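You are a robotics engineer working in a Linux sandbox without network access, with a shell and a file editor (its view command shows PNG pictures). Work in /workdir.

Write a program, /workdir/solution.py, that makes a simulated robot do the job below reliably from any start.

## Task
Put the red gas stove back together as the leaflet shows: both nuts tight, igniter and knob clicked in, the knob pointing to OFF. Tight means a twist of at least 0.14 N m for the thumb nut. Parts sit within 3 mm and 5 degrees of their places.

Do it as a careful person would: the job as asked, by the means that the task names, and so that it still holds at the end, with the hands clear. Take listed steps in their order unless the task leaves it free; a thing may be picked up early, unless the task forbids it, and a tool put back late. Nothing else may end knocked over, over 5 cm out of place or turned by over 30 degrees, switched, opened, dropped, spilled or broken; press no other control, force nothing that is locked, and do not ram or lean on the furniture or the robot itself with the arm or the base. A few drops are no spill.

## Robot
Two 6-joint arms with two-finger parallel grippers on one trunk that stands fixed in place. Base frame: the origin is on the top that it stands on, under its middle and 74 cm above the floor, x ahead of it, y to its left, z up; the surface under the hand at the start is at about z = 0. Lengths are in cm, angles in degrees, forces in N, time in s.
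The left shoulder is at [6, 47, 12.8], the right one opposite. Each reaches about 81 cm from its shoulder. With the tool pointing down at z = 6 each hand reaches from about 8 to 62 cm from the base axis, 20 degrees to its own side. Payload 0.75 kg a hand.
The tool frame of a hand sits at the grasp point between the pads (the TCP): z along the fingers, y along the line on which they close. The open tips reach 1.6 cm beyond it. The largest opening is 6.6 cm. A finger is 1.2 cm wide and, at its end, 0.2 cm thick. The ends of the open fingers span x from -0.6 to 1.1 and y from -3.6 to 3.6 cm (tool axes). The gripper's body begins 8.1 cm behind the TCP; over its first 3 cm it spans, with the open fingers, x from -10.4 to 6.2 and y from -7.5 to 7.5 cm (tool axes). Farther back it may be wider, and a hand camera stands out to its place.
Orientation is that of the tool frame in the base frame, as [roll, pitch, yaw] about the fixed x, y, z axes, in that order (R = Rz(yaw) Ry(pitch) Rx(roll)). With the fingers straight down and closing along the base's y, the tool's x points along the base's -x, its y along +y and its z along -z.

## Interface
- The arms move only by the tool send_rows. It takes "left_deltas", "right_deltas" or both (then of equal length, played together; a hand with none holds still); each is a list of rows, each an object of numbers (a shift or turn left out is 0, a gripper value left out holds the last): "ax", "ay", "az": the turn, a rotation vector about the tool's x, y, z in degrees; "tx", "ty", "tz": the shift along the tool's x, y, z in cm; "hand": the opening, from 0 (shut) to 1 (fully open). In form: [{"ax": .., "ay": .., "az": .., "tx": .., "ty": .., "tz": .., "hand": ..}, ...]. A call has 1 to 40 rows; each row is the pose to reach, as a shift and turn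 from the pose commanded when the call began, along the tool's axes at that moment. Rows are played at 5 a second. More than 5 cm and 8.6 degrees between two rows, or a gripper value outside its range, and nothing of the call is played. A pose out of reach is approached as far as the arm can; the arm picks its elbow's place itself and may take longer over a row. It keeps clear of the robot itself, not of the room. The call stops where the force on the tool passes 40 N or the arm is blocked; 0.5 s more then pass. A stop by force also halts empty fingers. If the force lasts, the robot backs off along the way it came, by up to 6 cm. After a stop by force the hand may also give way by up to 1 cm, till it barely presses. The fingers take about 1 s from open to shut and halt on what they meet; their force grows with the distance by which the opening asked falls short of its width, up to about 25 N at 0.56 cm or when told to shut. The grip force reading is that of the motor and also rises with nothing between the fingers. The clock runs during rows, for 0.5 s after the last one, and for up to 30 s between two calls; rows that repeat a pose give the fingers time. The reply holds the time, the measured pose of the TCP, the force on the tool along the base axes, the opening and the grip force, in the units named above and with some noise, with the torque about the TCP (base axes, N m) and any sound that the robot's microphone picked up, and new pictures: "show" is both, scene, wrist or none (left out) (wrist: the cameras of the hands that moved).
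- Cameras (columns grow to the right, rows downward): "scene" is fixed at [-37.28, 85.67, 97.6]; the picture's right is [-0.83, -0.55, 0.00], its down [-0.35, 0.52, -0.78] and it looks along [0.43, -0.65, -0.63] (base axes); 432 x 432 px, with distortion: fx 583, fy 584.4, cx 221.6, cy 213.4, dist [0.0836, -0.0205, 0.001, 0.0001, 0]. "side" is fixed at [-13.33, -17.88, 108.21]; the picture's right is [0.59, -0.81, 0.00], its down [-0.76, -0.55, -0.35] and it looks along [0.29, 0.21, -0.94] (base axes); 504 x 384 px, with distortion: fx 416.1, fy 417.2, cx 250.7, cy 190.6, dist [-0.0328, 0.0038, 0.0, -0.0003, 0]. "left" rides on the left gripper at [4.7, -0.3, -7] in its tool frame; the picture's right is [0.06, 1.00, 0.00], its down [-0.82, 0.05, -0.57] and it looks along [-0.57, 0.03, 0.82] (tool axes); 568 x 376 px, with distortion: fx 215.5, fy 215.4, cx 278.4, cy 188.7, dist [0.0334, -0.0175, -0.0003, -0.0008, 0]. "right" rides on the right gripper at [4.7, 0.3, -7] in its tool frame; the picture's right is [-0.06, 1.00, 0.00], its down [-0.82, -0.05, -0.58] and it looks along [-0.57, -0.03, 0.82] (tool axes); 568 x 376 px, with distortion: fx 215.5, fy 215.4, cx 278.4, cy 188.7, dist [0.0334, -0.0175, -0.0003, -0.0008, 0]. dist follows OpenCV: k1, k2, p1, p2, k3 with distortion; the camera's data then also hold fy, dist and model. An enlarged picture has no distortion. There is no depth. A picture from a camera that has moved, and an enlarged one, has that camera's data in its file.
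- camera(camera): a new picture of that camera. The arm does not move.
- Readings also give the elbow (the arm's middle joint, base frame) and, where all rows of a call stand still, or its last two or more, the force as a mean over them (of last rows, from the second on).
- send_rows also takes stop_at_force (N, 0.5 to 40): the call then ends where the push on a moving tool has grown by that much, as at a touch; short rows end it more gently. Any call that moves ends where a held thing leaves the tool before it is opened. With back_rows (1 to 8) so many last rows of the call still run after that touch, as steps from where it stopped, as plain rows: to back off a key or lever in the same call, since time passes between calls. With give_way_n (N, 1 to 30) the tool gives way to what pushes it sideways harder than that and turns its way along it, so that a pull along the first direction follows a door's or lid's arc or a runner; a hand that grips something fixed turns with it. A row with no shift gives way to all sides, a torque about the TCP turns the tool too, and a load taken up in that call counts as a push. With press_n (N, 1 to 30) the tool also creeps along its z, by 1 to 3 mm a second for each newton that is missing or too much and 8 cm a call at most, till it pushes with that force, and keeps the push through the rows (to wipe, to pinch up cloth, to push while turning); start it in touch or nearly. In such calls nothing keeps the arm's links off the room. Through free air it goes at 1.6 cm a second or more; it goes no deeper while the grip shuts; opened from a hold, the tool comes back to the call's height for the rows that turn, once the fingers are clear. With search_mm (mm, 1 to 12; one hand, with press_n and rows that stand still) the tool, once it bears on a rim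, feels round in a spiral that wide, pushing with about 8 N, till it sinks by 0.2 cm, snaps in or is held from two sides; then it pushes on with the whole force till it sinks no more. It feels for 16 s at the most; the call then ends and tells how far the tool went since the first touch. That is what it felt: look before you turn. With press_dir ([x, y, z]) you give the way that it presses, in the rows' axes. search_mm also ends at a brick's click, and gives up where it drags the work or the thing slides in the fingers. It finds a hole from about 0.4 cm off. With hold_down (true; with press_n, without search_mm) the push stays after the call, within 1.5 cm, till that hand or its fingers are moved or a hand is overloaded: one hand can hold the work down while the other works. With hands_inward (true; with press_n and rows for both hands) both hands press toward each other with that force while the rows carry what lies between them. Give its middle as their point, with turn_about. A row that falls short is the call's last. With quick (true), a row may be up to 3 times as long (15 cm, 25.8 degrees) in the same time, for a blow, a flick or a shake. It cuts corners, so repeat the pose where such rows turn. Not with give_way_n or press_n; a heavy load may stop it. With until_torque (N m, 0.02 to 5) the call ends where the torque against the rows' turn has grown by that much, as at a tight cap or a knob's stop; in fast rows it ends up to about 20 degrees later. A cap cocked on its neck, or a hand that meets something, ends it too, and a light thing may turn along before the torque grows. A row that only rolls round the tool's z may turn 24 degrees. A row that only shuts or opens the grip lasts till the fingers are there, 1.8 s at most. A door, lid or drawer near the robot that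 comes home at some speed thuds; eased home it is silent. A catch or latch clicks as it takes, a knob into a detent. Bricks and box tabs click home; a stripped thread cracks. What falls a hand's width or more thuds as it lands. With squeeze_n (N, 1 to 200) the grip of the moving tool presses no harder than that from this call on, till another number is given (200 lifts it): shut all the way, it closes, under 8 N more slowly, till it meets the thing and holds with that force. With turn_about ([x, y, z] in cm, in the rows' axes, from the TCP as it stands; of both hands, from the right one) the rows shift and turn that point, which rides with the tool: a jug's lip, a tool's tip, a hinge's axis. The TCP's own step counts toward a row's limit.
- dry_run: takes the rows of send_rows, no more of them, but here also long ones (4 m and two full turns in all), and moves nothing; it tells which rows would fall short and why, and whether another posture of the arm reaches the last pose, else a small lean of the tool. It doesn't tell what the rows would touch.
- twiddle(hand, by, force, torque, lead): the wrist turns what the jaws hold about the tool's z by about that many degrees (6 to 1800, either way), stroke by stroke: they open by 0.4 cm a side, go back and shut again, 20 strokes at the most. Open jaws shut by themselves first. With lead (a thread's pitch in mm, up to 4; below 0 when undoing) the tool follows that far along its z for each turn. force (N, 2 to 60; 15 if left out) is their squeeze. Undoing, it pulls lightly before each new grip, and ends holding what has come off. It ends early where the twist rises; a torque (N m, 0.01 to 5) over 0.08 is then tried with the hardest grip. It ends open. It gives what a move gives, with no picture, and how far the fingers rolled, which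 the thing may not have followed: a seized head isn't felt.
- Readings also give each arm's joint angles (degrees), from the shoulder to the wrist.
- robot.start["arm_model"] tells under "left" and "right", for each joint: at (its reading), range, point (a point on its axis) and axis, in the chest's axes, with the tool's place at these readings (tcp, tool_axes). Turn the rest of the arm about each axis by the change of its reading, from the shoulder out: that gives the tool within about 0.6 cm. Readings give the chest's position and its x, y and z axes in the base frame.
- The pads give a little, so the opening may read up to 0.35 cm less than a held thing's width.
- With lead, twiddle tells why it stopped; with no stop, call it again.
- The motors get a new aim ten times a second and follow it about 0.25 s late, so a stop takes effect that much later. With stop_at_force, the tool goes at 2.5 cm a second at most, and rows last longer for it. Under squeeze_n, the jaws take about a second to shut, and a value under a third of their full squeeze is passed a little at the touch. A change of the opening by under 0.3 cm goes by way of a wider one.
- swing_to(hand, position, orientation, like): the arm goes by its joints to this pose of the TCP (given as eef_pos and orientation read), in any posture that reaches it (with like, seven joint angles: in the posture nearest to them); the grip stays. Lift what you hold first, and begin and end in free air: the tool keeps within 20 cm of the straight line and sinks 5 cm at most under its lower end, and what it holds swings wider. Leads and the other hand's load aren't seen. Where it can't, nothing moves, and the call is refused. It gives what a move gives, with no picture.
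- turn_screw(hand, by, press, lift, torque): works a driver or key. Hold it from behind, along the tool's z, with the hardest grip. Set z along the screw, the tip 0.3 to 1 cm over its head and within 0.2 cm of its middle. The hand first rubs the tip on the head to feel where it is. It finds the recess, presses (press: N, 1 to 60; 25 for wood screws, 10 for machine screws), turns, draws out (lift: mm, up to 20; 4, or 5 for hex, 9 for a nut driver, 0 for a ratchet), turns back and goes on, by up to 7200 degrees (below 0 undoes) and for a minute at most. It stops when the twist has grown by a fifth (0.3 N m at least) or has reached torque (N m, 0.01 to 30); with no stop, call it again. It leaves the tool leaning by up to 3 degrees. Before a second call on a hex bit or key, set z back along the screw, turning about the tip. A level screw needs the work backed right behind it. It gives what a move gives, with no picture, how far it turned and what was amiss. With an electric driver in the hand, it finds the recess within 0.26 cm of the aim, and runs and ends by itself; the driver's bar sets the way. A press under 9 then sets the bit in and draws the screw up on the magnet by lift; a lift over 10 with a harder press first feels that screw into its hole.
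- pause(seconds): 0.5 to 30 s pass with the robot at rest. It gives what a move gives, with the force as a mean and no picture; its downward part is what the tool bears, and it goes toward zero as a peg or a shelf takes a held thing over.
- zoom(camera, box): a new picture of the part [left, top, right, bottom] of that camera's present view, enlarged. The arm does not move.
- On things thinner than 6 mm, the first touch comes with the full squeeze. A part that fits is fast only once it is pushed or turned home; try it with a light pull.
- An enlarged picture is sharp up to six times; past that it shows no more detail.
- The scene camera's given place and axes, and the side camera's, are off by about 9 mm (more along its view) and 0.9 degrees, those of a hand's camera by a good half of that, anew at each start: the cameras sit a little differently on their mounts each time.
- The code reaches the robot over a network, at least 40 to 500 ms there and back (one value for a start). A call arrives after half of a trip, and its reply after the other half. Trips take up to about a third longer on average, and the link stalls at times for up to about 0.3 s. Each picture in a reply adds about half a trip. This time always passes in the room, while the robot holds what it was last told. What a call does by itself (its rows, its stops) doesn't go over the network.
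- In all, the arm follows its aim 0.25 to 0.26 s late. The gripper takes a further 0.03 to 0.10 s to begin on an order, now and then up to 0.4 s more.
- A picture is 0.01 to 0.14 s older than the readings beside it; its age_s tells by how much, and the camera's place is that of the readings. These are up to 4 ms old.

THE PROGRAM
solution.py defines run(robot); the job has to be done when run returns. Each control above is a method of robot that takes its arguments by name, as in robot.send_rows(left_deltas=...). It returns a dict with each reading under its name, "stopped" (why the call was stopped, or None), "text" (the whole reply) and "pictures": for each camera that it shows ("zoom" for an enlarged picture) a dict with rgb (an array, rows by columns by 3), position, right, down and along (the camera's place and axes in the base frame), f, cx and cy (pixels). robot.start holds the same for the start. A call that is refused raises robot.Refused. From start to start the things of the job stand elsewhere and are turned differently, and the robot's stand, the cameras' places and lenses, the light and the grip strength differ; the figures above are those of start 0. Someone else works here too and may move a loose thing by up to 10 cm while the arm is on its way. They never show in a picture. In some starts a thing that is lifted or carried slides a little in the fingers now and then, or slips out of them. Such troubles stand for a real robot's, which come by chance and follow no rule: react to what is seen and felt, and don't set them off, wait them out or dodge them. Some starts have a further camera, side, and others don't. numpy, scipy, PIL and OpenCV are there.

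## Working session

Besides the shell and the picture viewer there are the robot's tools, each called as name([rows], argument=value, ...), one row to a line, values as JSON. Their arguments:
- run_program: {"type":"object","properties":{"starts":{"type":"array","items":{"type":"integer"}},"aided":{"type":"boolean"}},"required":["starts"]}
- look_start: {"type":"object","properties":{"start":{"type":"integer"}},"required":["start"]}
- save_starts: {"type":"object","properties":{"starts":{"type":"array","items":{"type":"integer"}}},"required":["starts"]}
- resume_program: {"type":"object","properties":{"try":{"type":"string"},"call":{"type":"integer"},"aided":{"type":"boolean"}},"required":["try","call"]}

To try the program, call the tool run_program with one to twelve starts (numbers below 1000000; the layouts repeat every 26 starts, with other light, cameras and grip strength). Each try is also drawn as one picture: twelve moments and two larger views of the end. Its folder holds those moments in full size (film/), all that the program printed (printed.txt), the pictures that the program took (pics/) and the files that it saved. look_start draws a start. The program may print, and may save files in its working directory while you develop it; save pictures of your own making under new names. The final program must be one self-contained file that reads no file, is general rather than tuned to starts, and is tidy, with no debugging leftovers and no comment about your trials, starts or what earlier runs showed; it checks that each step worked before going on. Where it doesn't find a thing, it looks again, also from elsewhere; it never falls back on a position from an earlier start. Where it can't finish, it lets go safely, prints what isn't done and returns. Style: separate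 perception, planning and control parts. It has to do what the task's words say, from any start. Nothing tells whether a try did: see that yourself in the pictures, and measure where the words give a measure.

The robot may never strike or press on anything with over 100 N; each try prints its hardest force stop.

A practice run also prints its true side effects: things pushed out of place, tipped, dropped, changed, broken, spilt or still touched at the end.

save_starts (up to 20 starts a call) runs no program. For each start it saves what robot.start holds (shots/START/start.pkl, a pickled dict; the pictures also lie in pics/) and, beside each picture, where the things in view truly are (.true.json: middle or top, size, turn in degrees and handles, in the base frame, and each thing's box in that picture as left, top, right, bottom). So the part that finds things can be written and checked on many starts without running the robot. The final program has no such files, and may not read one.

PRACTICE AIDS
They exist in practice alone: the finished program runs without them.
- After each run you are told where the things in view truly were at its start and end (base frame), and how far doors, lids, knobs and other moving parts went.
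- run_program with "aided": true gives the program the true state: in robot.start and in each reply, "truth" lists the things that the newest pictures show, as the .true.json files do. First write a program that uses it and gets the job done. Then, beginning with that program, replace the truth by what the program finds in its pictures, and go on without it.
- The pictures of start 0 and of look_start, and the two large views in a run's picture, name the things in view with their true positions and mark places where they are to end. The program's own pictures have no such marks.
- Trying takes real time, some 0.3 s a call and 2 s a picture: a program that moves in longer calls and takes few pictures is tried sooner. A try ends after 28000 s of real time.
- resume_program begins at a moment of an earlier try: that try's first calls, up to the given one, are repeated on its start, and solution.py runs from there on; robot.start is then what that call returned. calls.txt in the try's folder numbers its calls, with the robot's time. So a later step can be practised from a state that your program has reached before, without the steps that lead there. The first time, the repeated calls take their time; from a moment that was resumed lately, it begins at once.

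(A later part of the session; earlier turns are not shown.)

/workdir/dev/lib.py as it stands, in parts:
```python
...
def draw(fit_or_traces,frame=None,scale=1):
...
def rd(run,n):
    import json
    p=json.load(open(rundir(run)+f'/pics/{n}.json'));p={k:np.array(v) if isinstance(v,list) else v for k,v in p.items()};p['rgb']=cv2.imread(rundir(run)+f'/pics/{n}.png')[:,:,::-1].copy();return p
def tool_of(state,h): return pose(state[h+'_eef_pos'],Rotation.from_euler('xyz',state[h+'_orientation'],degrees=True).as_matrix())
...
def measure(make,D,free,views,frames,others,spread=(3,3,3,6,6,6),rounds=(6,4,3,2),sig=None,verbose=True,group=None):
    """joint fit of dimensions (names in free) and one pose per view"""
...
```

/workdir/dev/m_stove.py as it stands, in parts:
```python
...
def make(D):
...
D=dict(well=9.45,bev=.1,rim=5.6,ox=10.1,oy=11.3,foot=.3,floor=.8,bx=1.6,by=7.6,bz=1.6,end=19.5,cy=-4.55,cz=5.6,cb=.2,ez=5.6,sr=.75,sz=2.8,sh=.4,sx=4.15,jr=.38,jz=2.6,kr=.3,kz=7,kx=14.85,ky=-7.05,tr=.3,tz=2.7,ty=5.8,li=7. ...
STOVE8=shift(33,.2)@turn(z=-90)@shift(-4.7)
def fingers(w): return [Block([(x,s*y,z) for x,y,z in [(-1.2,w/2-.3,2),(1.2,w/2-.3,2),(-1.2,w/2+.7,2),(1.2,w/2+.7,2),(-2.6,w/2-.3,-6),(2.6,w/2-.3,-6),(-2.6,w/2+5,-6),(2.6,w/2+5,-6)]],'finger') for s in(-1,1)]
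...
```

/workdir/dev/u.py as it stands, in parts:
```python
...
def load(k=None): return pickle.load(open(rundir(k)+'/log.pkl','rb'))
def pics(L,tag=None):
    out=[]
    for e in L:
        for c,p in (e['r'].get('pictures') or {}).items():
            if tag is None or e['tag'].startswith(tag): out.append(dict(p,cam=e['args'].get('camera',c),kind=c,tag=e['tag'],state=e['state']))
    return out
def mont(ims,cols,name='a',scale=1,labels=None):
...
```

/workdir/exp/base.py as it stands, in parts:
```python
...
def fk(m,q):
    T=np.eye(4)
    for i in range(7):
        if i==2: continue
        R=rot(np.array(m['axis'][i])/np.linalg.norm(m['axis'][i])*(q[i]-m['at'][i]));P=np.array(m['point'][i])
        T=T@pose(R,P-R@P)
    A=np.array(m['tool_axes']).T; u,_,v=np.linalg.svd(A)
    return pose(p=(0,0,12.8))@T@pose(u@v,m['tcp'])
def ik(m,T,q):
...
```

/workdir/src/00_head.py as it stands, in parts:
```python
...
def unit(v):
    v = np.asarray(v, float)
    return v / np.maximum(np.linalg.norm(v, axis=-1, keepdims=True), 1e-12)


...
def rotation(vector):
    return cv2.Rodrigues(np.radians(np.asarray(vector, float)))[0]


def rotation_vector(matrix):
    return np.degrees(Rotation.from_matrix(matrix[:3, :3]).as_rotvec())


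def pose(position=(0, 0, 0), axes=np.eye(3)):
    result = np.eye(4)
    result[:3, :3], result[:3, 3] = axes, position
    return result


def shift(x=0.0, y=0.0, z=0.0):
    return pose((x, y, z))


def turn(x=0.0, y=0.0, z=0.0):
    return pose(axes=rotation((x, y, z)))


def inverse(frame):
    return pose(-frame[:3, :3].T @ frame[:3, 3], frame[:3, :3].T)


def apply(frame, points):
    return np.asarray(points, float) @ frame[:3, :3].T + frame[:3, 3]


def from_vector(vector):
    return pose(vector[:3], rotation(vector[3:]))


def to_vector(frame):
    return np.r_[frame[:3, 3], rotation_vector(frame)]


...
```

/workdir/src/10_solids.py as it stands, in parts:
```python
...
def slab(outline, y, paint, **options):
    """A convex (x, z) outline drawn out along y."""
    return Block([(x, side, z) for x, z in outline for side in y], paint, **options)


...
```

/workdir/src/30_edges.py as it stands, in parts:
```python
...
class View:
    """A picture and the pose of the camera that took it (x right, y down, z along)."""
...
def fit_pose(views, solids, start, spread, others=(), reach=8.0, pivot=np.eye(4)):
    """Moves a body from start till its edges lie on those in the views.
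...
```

```bash
cd /workdir/dev; cat > kin2.py <<'E'
from m_stove import *
sys.path.insert(0,'../exp');import base as B
data,data2=pickle.load(open('kin.pkl','rb'))
M=pickle.load(open('../shots/8/start.pkl','rb'))['arm_model']
J=[0,1,3,4,5,6]
def axes(m,q):
    T=shift(z=12.8);out=[]
    for i in J:
        a=unit(m['axis'][i]);P=np.array(m['point'][i]);out.append((apply(T,P),T[:3,:3]@a))
        R=rotation(a*(q[i]-m['at'][i]));T=T@pose(P-R@P,R)
    return out
def true_cam(h,p,x):
    q=np.array(p['state'][h+'_joint angles']);A=axes(M[h],q);v=View.cache[id(p)];tool=B.fk(M[h],q)
    masses=[(1,(A[1][0]+A[2][0])/2,.8),(2,(A[2][0]+A[4][0])/2,.8),(4,apply(tool,(-1.5,0,-13)),1.0)]
    tau=np.array([sum(m*9.81*np.cross((c-A[j][0])/100,-UP)@A[j][1] for k,c,m in masses if k>=j or k==4) for j in range(6)])
    d=x[:6]+x[12:18]*tau;T=np.eye(4)
    for (P,a),e in zip(A,d):
        R=rotation(a*e);T=T@pose(P-R@P,R)
    return T@v@from_vector(x[6:12])
View.cache={id(p):View(p).frame for p,f in data+data2}
good=[(p,f) for p,f in data if p['tag'] not in('sl3','sl5','sl10')]
for h in('left','right'):
  for comp,use in((1e-4,None),(.3,None),(.3,[0,3,6]),(1e-4,[0,3,6])):
    d=[(p,f) for p,f in good if p['cam']==h]
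    def res(x,d,prior=True):
        r=[]
        for p,f in d:
            seen=inverse(View.cache[id(p)])@f
            e=to_vector(inverse(shift(x[18],x[19],x[21])@STOVE8@turn(z=x[20]))@true_cam(h,p,x)@seen);r.append(e/[.05,.05,.05,.15,.15,.15])
        r=np.concatenate(r)
        return np.r_[r,x[:6]/1.5,x[6:9]/.4,x[9:12]/.5,x[12:18]/comp,x[18:20]/.03,x[20]/.3,x[21]/.3] if prior else r.reshape(-1,6)*[.05,.05,.05,.15,.15,.15]
    x=least_squares(res,np.zeros(22),args=(d if use is None else [d[i] for i in use],)).x
    print(h,use,'off',x[:6].round(2),'mount',x[6:12].round(2),'comp',x[12:18].round(2),'stove',x[18:].round(2),'\n   rms',np.sqrt((res(x,d,False)**2).mean(0)),'max',np.abs(res(x,d,False)).max(0))
E
python3 kin2.py
```

```text
left None off [ 0.31  0.1   0.05 -1.42  0.16  2.23] mount [-0.17 -0.65 -0.04 -0.14  0.12 -0.21] comp [-0. -0.  0.  0.  0. -0.] stove [-0.01  0.02  0.13  0.86] 
   rms [0.05 0.02 0.03 0.08 0.11 0.04] max [0.11 0.04 0.04 0.18 0.2  0.07]
left None off [ 0.32  0.28  0.04 -1.42  0.18  2.23] mount [-0.16 -0.67 -0.01 -0.19  0.11 -0.22] comp [-0.   -0.01 -0.01  0.17  0.11 -0.  ] stove [-0.01  0.01  0.13  0.8 ] 
   rms [0.04 0.02 0.03 0.08 0.11 0.04] max [0.12 0.04 0.05 0.2  0.21 0.07]
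left [0, 3, 6] off [ 0.35  0.67  0.14 -1.46 -0.04  2.1 ] mount [-0.13 -0.8   0.14 -0.17  0.06 -0.22] comp [ 0.   -0.03 -0.03 -0.05  0.05 -0.  ] stove [ 0.   -0.   -0.08  0.34] 
   rms [0.07 0.03 0.03 0.1  0.15 0.05] max [0.21 0.05 0.07 0.31 0.33 0.13]
left [0, 3, 6] off [ 0.35  0.43  0.02 -1.46 -0.02  2.1 ] mount [-0.13 -0.8   0.14 -0.18  0.06 -0.22] comp [ 0. -0. -0. -0.  0. -0.] stove [ 0.   -0.   -0.08  0.35] 
   rms [0.08 0.03 0.06 0.09 0.14 0.05] max [0.24 0.05 0.11 0.24 0.34 0.13]
right None off [ 0.   -0.03 -0.08 -0.78  0.83 -1.37] mount [ 0.24 -0.51 -0.18 -0.56  0.53  0.13] comp [-0. -0.  0.  0.  0. -0.] stove [-0.01 -0.01 -0.29  0.6 ] 
   rms [0.08 0.04 0.05 0.09 0.12 0.1 ] max [0.18 0.08 0.1  0.17 0.23 0.19]
right None off [ 0.    0.   -0.17 -0.78  0.86 -1.37] mount [ 0.23 -0.51 -0.16 -0.58  0.53  0.13] comp [-0.   -0.    0.01  0.11  0.04 -0.01] stove [-0.01 -0.01 -0.29  0.59] 
   rms [0.08 0.04 0.05 0.09 0.12 0.1 ] max [0.17 0.08 0.1  0.17 0.24 0.19]
right [0, 3, 6] off [-0.05 -0.05 -0.29 -0.7   0.94 -1.58] mount [ 0.26 -0.63  0.06 -0.53  0.46  0.06] comp [ 0.    0.03 -0.03 -0.03  0.    0.  ] stove [ 0.    0.   -0.06  0.22] 
   rms [0.12 0.06 0.09 0.11 0.13 0.13] max [0.33 0.17 0.24 0.19 0.21 0.21]
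right [0, 3, 6] off [-0.05  0.26 -0.47 -0.7   0.97 -1.58] mount [ 0.27 -0.63  0.07 -0.53  0.45  0.06] comp [-0.  0. -0. -0.  0.  0.] stove [ 0.    0.   -0.06  0.23] 
   rms [0.12 0.06 0.06 0.11 0.14 0.13] max [0.32 0.17 0.15 0.21 0.25 0.21]
```

```bash
cd /workdir
cd dev; cat > kin3.py <<'E'
from lib import *
sys.path.insert(0,'../exp');import base as B
L=load(7);m=pickle.load(open('../shots/8/start.pkl','rb'))['arm_model']['left'];J=[0,1,3,4,5,6]
P=pics(L,'id');E=[e for e in L if e['tag']=='id']
mt=[to_vector(inverse(tool_of(p['state'],'left'))@View(p).frame) for p in P];print('mount vs eef',np.mean(mt,0),np.std(mt,0))
mq=[to_vector(inverse(B.fk(m,p['state']['left_joint angles']))@View(p).frame) for p in P];print('mount vs fk',np.mean(mq,0),np.std(mq,0))
Mo=from_vector(np.mean(mq,0));prev=None
for p,e in zip(P,E):
    q=B.ik(m,View(p).frame@inverse(Mo),p['state']['left_joint angles'])
    if prev is not None: print('dc',(e['qc']-pc)[J].round(2),'dq',(q-prev)[J].round(2),'err',(q-e['qc'])[J].round(2),'q-read',(q-p['state']['left_joint angles'])[J].round(2))
    prev=q;pc=e['qc']
P=pics(load(6),'s');P=[p for p in P if p['kind'] in('left','right')];M=pickle.load(open('../shots/8/start.pkl','rb'))['arm_model']
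for h in('left','right'):
  for nm,f in(('eef',lambda p:tool_of(p['state'],h)),('fk',lambda p:B.fk(M[h],p['state'][h+'_joint angles']))):
    mt=[to_vector(inverse(f(p))@View(p).frame) for p in P if p['cam']==h];print(h,nm,np.mean(mt,0),np.std(mt,0))
E
python3 kin3.py
```

```text
mount vs eef [  4.68  -0.28  -7.   -28.05 -26.47  83.68] [0.02 0.02 0.01 0.05 0.03 0.03]
mount vs fk [  4.69  -0.28  -7.   -28.05 -26.45  83.67] [0.02 0.02 0.03 0.06 0.05 0.05]
dc [0.31 0.76 0.85 0.1  0.53 0.11] dq [0.19 0.69 0.97 0.14 0.55 0.2 ] err [-0.24  0.09  0.18 -0.05 -0.24 -0.07] q-read [ 0.04  0.01 -0.09  0.03  0.1   0.02]
dc [0.31 0.41 0.63 0.22 0.32 0.11] dq [ 0.36  0.29  0.85 -0.    0.01  0.1 ] err [-0.19 -0.04  0.4  -0.27 -0.55 -0.08] q-read [-0.   -0.01  0.16  0.03  0.01  0.02]
dc [-0.12  0.88  0.69  0.25 -0.6   0.49] dq [ 0.01  1.11  0.32  0.53 -0.09  0.23] err [-0.07  0.19  0.02  0.   -0.03 -0.34] q-read [ 0.   -0.    0.08 -0.04  0.02  0.05]
dc [-0.3  -0.86 -0.51  0.15 -0.47 -0.31] dq [-0.15  0.03  0.    0.23 -0.29  0.12] err [0.09 1.08 0.54 0.08 0.14 0.09] q-read [-0.04  0.03 -0.02 -0.01  0.04 -0.03]
dc [-0.18 -0.71 -0.95 -0.24 -0.39 -0.23] dq [-0.02 -0.08 -0.44 -0.2  -0.4  -0.02] err [0.24 1.71 1.04 0.12 0.13 0.3 ] q-read [ 0.03 -0.05  0.14 -0.01 -0.07 -0.05]
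dc [-0.27 -0.56 -0.91 -0.19 -0.42 -0.13] dq [-0.34 -0.01 -1.11 -0.25 -0.3  -0.32] err [0.17 2.26 0.85 0.06 0.25 0.11] q-read [-0.01 -0.07  0.03 -0.07 -0.07  0.03]
dc [-0.35 -1.   -0.9  -0.12 -0.28 -0.16] dq [-0.39 -0.23 -1.47 -0.22 -0.08 -0.37] err [ 0.13  3.02  0.28 -0.04  0.45 -0.1 ] q-read [ 0.    0.   -0.04  0.01  0.04 -0.04]
dc [-0.22 -1.   -0.24 -0.26 -0.22 -0.14] dq [-0.22 -1.28 -0.   -0.23 -0.31  0.06] err [ 0.14  2.75  0.52 -0.01  0.35  0.1 ] q-read [-0.01  0.02  0.06 -0.03 -0.07  0.02]
dc [-0.27 -0.53 -0.36 -0.48 -0.3  -0.14] dq [-0.36 -0.57 -0.22 -0.21 -0.46 -0.34] err [ 0.04  2.7   0.66  0.25  0.19 -0.1 ] q-read [ 0.02 -0.05 -0.06 -0.04 -0.02 -0.02]
dc [-0.28 -1.13 -0.96 -0.3   0.32 -0.35] dq [-0.2  -1.23 -0.86 -0.54  0.2  -0.25] err [ 0.12  2.61  0.77  0.01  0.06 -0.  ] q-read [ 0.02  0.03 -0.12  0.02  0.07  0.03]
dc [ 0.4   1.15  0.81 -0.3   0.37 -0.41] dq [ 0.21 -0.01  0.04 -0.42  0.26 -0.23] err [-0.07  1.44  0.01 -0.1  -0.04  0.19] q-read [ 0.03  0.01 -0.07  0.01  0.04  0.01]
dc [ 0.21  0.95  0.95 -0.15  0.47 -0.47] dq [ 0.04 -0.04  0.73  0.03  0.52 -0.64] err [-0.24  0.45 -0.21  0.07  0.01  0.02] q-read [-0.02 -0.03  0.06  0.03 -0.04 -0.03]
dc [ 0.39  0.25  0.98 -0.48  0.19  0.49] dq [ 0.43  0.1   0.89 -0.28  0.11  0.41] err [-0.2   0.3  -0.3   0.28 -0.07 -0.06] q-read [ 0.    0.07 -0.05 -0.04 -0.02 -0.02]
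dc [0.36 1.03 0.39 0.42 0.56 0.21] dq [0.45 0.98 0.67 0.04 0.47 0.06] err [-0.11  0.25 -0.02 -0.11 -0.16 -0.21] q-read [ 0.05  0.05  0.01 -0.01 -0.05  0.03]
dc [0.25 0.67 0.23 0.39 0.41 0.11] dq [0.28 0.65 0.56 0.45 0.39 0.21] err [-0.09  0.24  0.3  -0.05 -0.18 -0.11] q-read [ 0.03  0.   -0.03 -0.05 -0.06  0.05]
dc [0.31 0.26 0.61 0.47 0.15 0.44] dq [0.22 0.3  0.04 0.43 0.1  0.13] err [-0.18  0.28 -0.27 -0.09 -0.23 -0.41] q-read [-0.05  0.    0.01 -0.02  0.04 -0.02]
dc [-0.1   0.57  0.97  0.32 -0.24  0.2 ] dq [0.06 0.71 0.86 0.01 0.13 0.58] err [-0.01  0.42 -0.38 -0.4   0.14 -0.03] q-read [ 0.01  0.01  0.07 -0.01 -0.03  0.06]
dc [-0.36  0.46 -0.43  0.33 -0.39  0.42] dq [-0.16  0.54  0.27  0.49 -0.3   0.53] err [ 0.19  0.5   0.32 -0.24  0.22  0.08] q-read [-0.05 -0.05  0.04 -0.01 -0.03 -0.01]
dc [-0.26  0.52 -0.85  0.35 -0.58  0.25] dq [-0.19  0.29 -0.29  0.32 -0.81 -0.01] err [ 0.26  0.27  0.89 -0.27 -0.   -0.18] q-read [-0.04 -0.06  0.06  0.01 -0.04 -0.02]
dc [-0.26 -0.81 -0.32  0.26 -0.56  0.12] dq [-0.43  0.01 -0.79  0.4  -0.26  0.27] err [ 0.08  1.09  0.41 -0.13  0.29 -0.03] q-read [ 0.03 -0.05  0.06  0.01  0.   -0.06]
dc [-0.34 -0.64 -0.21 -0.25 -0.16  0.36] dq [-0.28  0.08 -0.18  0.01 -0.52  0.44] err [ 0.15  1.81  0.44  0.12 -0.07  0.04] q-read [-0.05  0.03 -0.12  0.01  0.08 -0.02]
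dc [-0.17 -0.91 -0.3  -0.45 -0.15 -0.25] dq [-0.17 -0.05  0.01 -0.61 -0.06 -0.15] err [ 0.15  2.68  0.75 -0.05  0.02  0.14] q-read [-0.01  0.08 -0.11 -0.    0.02  0.02]
dc [-0.22 -0.71 -0.82 -0.22 -0.25 -0.45] dq [-0.25 -0.59 -0.86 -0.22 -0.03 -0.27] err [ 0.12  2.8   0.7  -0.04  0.24  0.32] q-read [ 0.04 -0.01  0.03 -0.02 -0.01 -0.04]
left eef [  4.71  -0.29  -6.99 -28.06 -26.44  83.69] [0.03 0.04 0.03 0.04 0.07 0.08]
left fk [  4.71  -0.29  -6.97 -28.06 -26.44  83.68] [0.03 0.04 0.03 0.06 0.06 0.07]
right eef [  4.7    0.28  -6.82 -26.87 -28.54  90.25] [0.05 0.05 0.02 0.05 0.05 0.03]
right fk [  4.71   0.27  -6.84 -26.86 -28.56  90.26] [0.05 0.05 0.04 0.05 0.05 0.03]
```

```bash
cd /workdir/dev; cat > kin4.py <<'E'
from lib import *
sys.path.insert(0,'../exp');import base as B
L=load(7);m=pickle.load(open('../shots/8/start.pkl','rb'))['arm_model']['left'];J=[0,1,3,4,5,6]
E=[e for e in L if e['tag']=='id'];T=[];D=[]
for e in E:
    r=e['r'];q=np.array(r['left_joint angles']);F0=B.fk(m,q)
    Jm=np.array([np.r_[(B.fk(m,q+np.eye(7)[j]*.01)[:3,3]-F0[:3,3])/100,np.radians(rotation_vector(B.fk(m,q+np.eye(7)[j]*.01)@inverse(F0)))]/np.radians(.01) for j in J])
    T.append(Jm@np.r_[r['left_ft_force'],r['left_wrist_torque']]);D.append(np.radians(q-e['qc'])[J])
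T=np.array(T);D=np.array(D)
for j in range(6):
    A=np.c_[D[:,j],np.ones(len(D))];c=np.linalg.lstsq(A,T[:,j],rcond=None)[0];print(j,'kp %.1f off %.2f resid %.2f range'%(c[0],c[1],(A@c-T[:,j]).std()),T[:,j].min().round(2),T[:,j].max().round(2))
E
python3 kin4.py
cat > m_stove2.py <<'E'
from m_stove import *
import m_stove
D2,ok,FR=pickle.load(open('stove.pkl','rb'));D2['lt']=.1
def make2(D):
    S=make(D);g=type('G',(),D)
    S[7]=slab([(g.c0,g.foot),(g.c1,g.foot)]+[((g.c0+g.c1)/2+(g.c1-g.c0)/2*np.cos(a),g.ez+(g.top-g.ez)*np.sin(a)) for a in np.linspace(0,np.pi,25)],(g.cy0,g.cy1),'red')
    return S
D2.update(c0=10.2,c1=19.5,top=7.9,ez=5,cy0=-4.5,cy1=11.3)
P=pics(load(6),'sl')+pics(load(6),'sr');V=[];F=[];O=[]
for i,f in zip(ok,FR):
    if P[i]['tag'] in('sl0','sl6','sl7','sl8','sl9','sl11','sl12','sl13','sl16','sr0','sr4','sr5','sr7','sr8','sr10'): V.append(View(P[i]));F.append(f);O.append([(fingers(6.0),tool_of(P[i]['state'],P[i]['cam']))])
X=[rd(3,'006_zoom')]+[p for p in pics(load(6)) if p['tag'] in('scene_shaft','scene_sock','scene_stud','side_shaft','side_sock','side_stud','scene_prong')]+[p for p in pics(load(7)) if p['tag'].startswith('w_shaft')]
for p in X:
    v=View(p);o=[(fingers(6.6),tool_of(p['state'],'right'))] if p.get('cam')=='right' else []
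    best=max((fit_pose([v],make2(D2),shift(*d)@STOVE8@shift(z=.6),(1,1,1,1.5,1.5,1.5),o,30) for d in [(0,0),(1,0),(-1,0),(0,1),(0,-1)]),key=lambda f:f.support)
    print(p.get('tag'),round(best.support,2),end='; ')
    if best.support>.45: V.append(v);F.append(best.frame);O.append(o)
D3,F=measure(make2,D2,'c0 c1 top ez cy0 cy1 well bev rim ox foot floor end cy cz sr sz sh sx jr jz kr kz kx ky tr tz ty li lz'.split(),V,F,O,rounds=(8,5,3,2))
pickle.dump(D3,open('stove2.pkl','wb'))
mont([draw(f)[0] for f in F[15:]],4)
E
time python3 m_stove2.py
```

```text
0 kp 48.4 off -0.00 resid 0.22 range -0.56 0.66
1 kp 72.0 off -1.52 resid 0.87 range -2.41 3.01
2 kp 167.0 off -1.10 resid 1.23 range -4.15 3.45
3 kp 4.3 off -0.02 resid 0.12 range -0.31 0.25
4 kp 43.3 off -0.19 resid 0.88 range -2.94 2.63
5 kp 3.2 off 0.01 resid 0.02 range -0.05 0.05
None 0.84; side_shaft 0.78; side_sock 0.83; side_stud 0.86; scene_prong 0.91; scene_shaft 0.66; scene_sock 0.86; scene_stud 0.89; w_shaft0_full 0.71; w_shaft0 0.47; w_shaft1_full 0.52; w_shaft1 0.39; c0=10.089(0.012) c1=19.497(0.014) top=7.552(0.026) ez=3.319(0.050) cy0=-4.341(0.010) cy1=11.274(0.019) well=9.451(0.005) bev=0.069(0.017) rim=5.589(0.012) ox=10.123(0.005) foot=0.558(0.027) floor=0.844(0.011) end=19.541(0.013) cy=-4.506(0.008) cz=5.559(0.013) sr=0.748(0.005) sz=2.959(0.020) sh=0.345(0.011) sx=4.020(0.006) jr=0.389(0.005) jz=2.504(0.021) kr=0.263(0.007) kz=6.701(0.030) kx=14.873(0.012) ky=-7.247(0.011) tr=0.285(0.006) tz=2.579(0.028) ty=5.832(0.008) li=7.046(0.004) lz=5.012(0.010) | rms 0.32
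real	2m1.517s
user	2m2.562s
sys	0m0.795s
```

View /workdir/view/a.png

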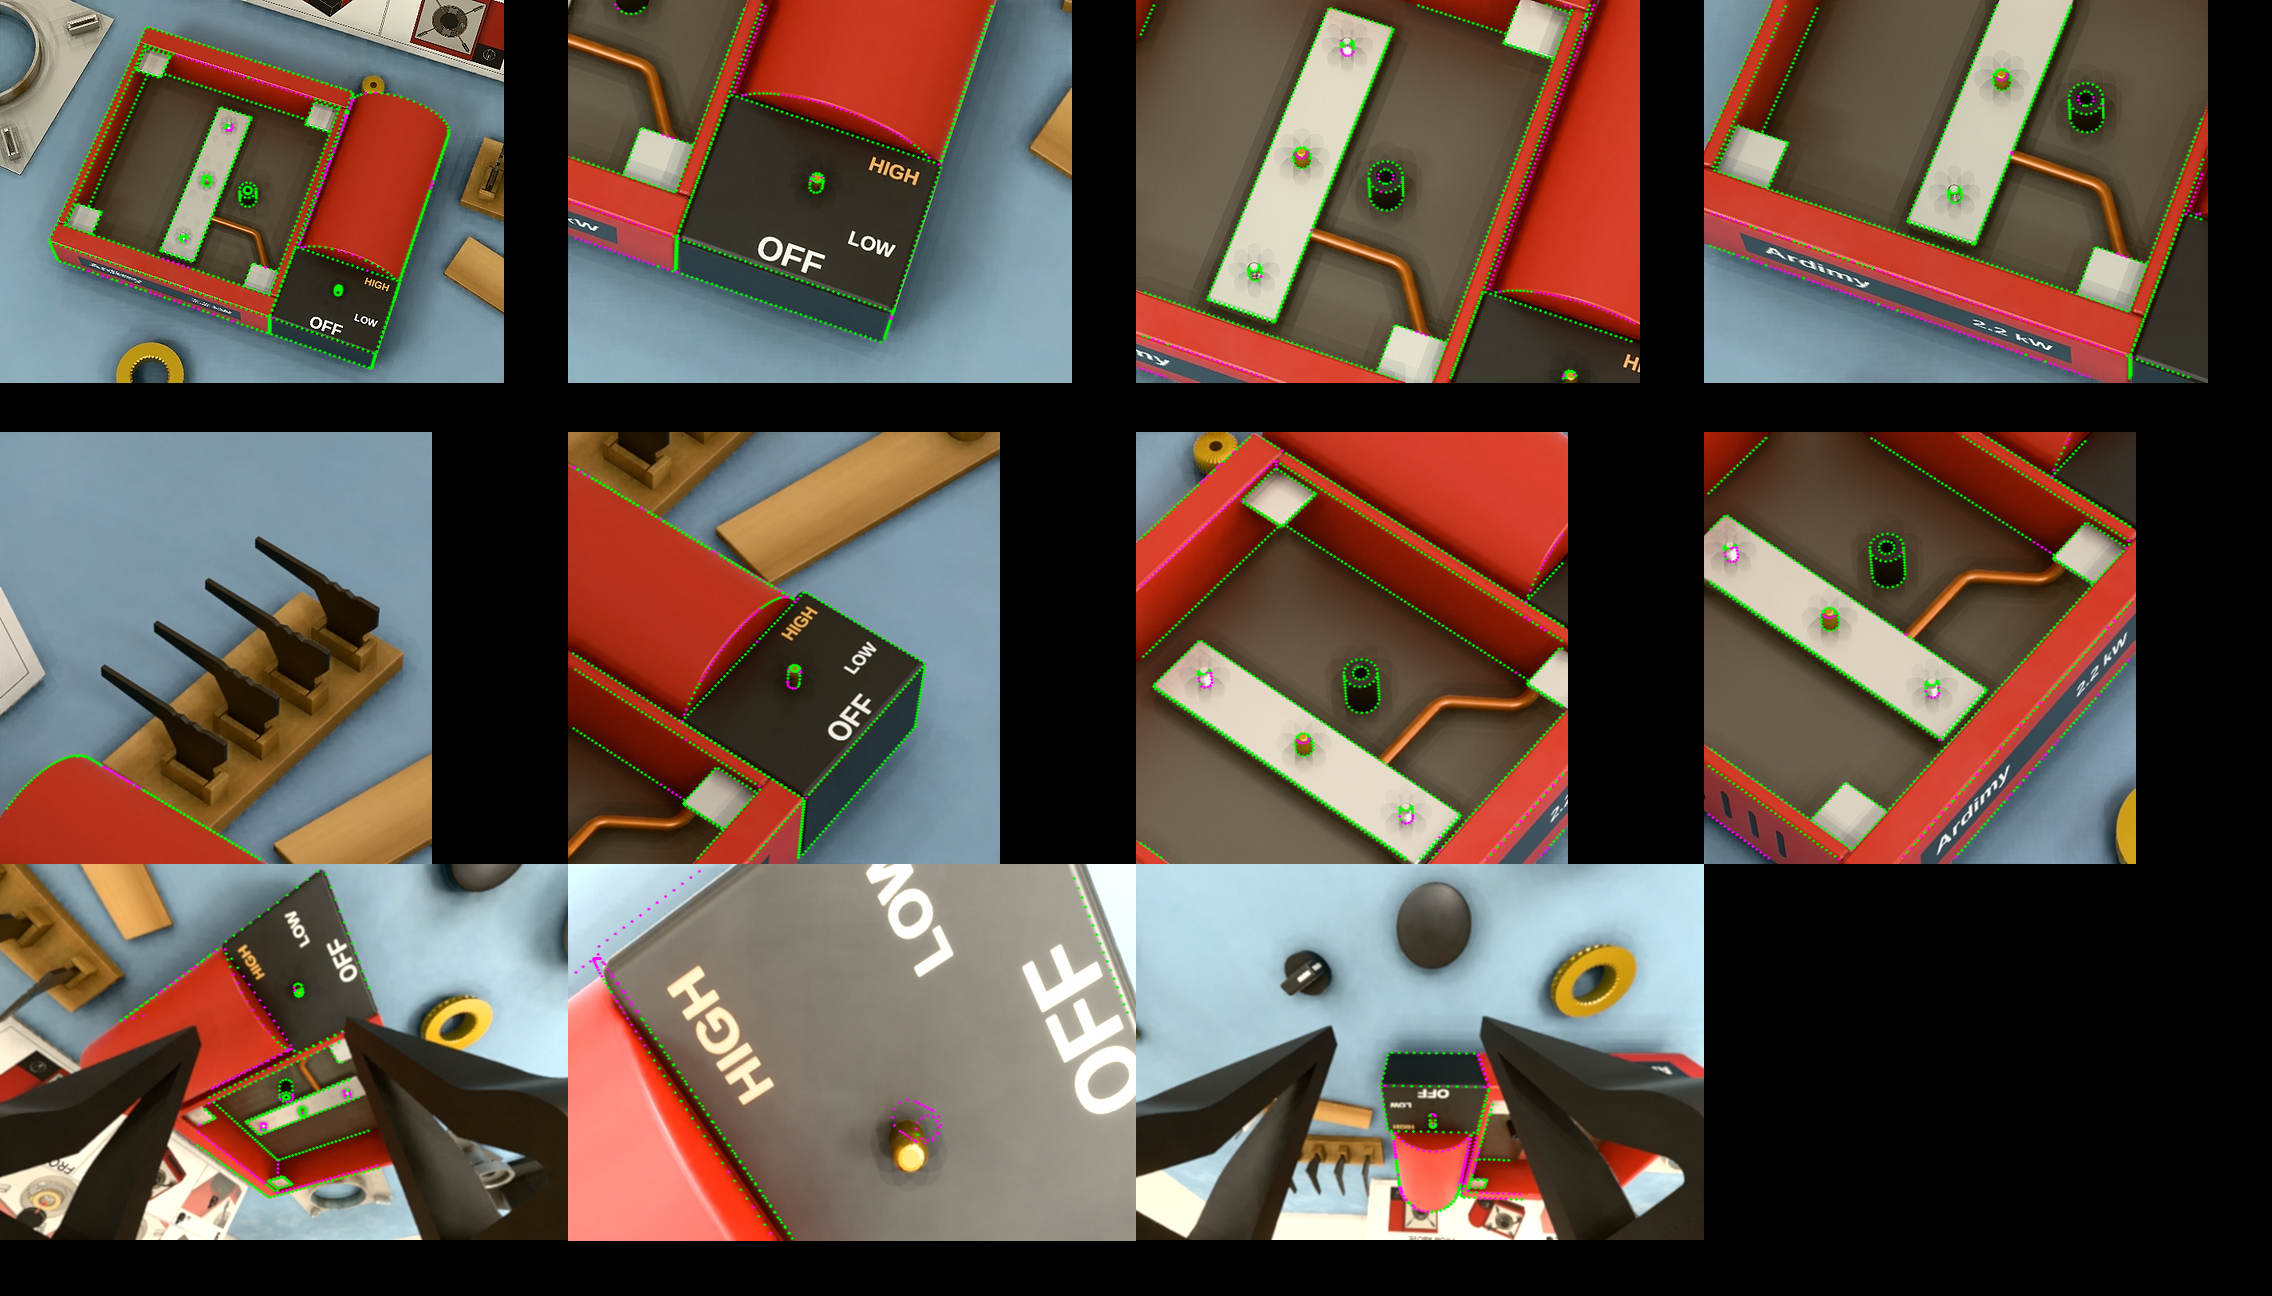

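```bash
cd /workdir; ls; ls src dev exp runs
```

```text
dev
exp
pics
runs
shots
solution.py
src
start0
view
dev:
kin.pkl
kin.py
kin2.py
kin3.py
kin4.py
lib.py
m_stove.py
m_stove2.py
ortho.py
reach.py
stove.pkl
stove2.pkl
truth.py
u.py

exp:
base.py
e1.py
e2.py
e3.py

runs:
003_start8
005_start8
006_start8
007_start8

src:
00_head.py
05_const.py
10_solids.py
30_edges.py
```

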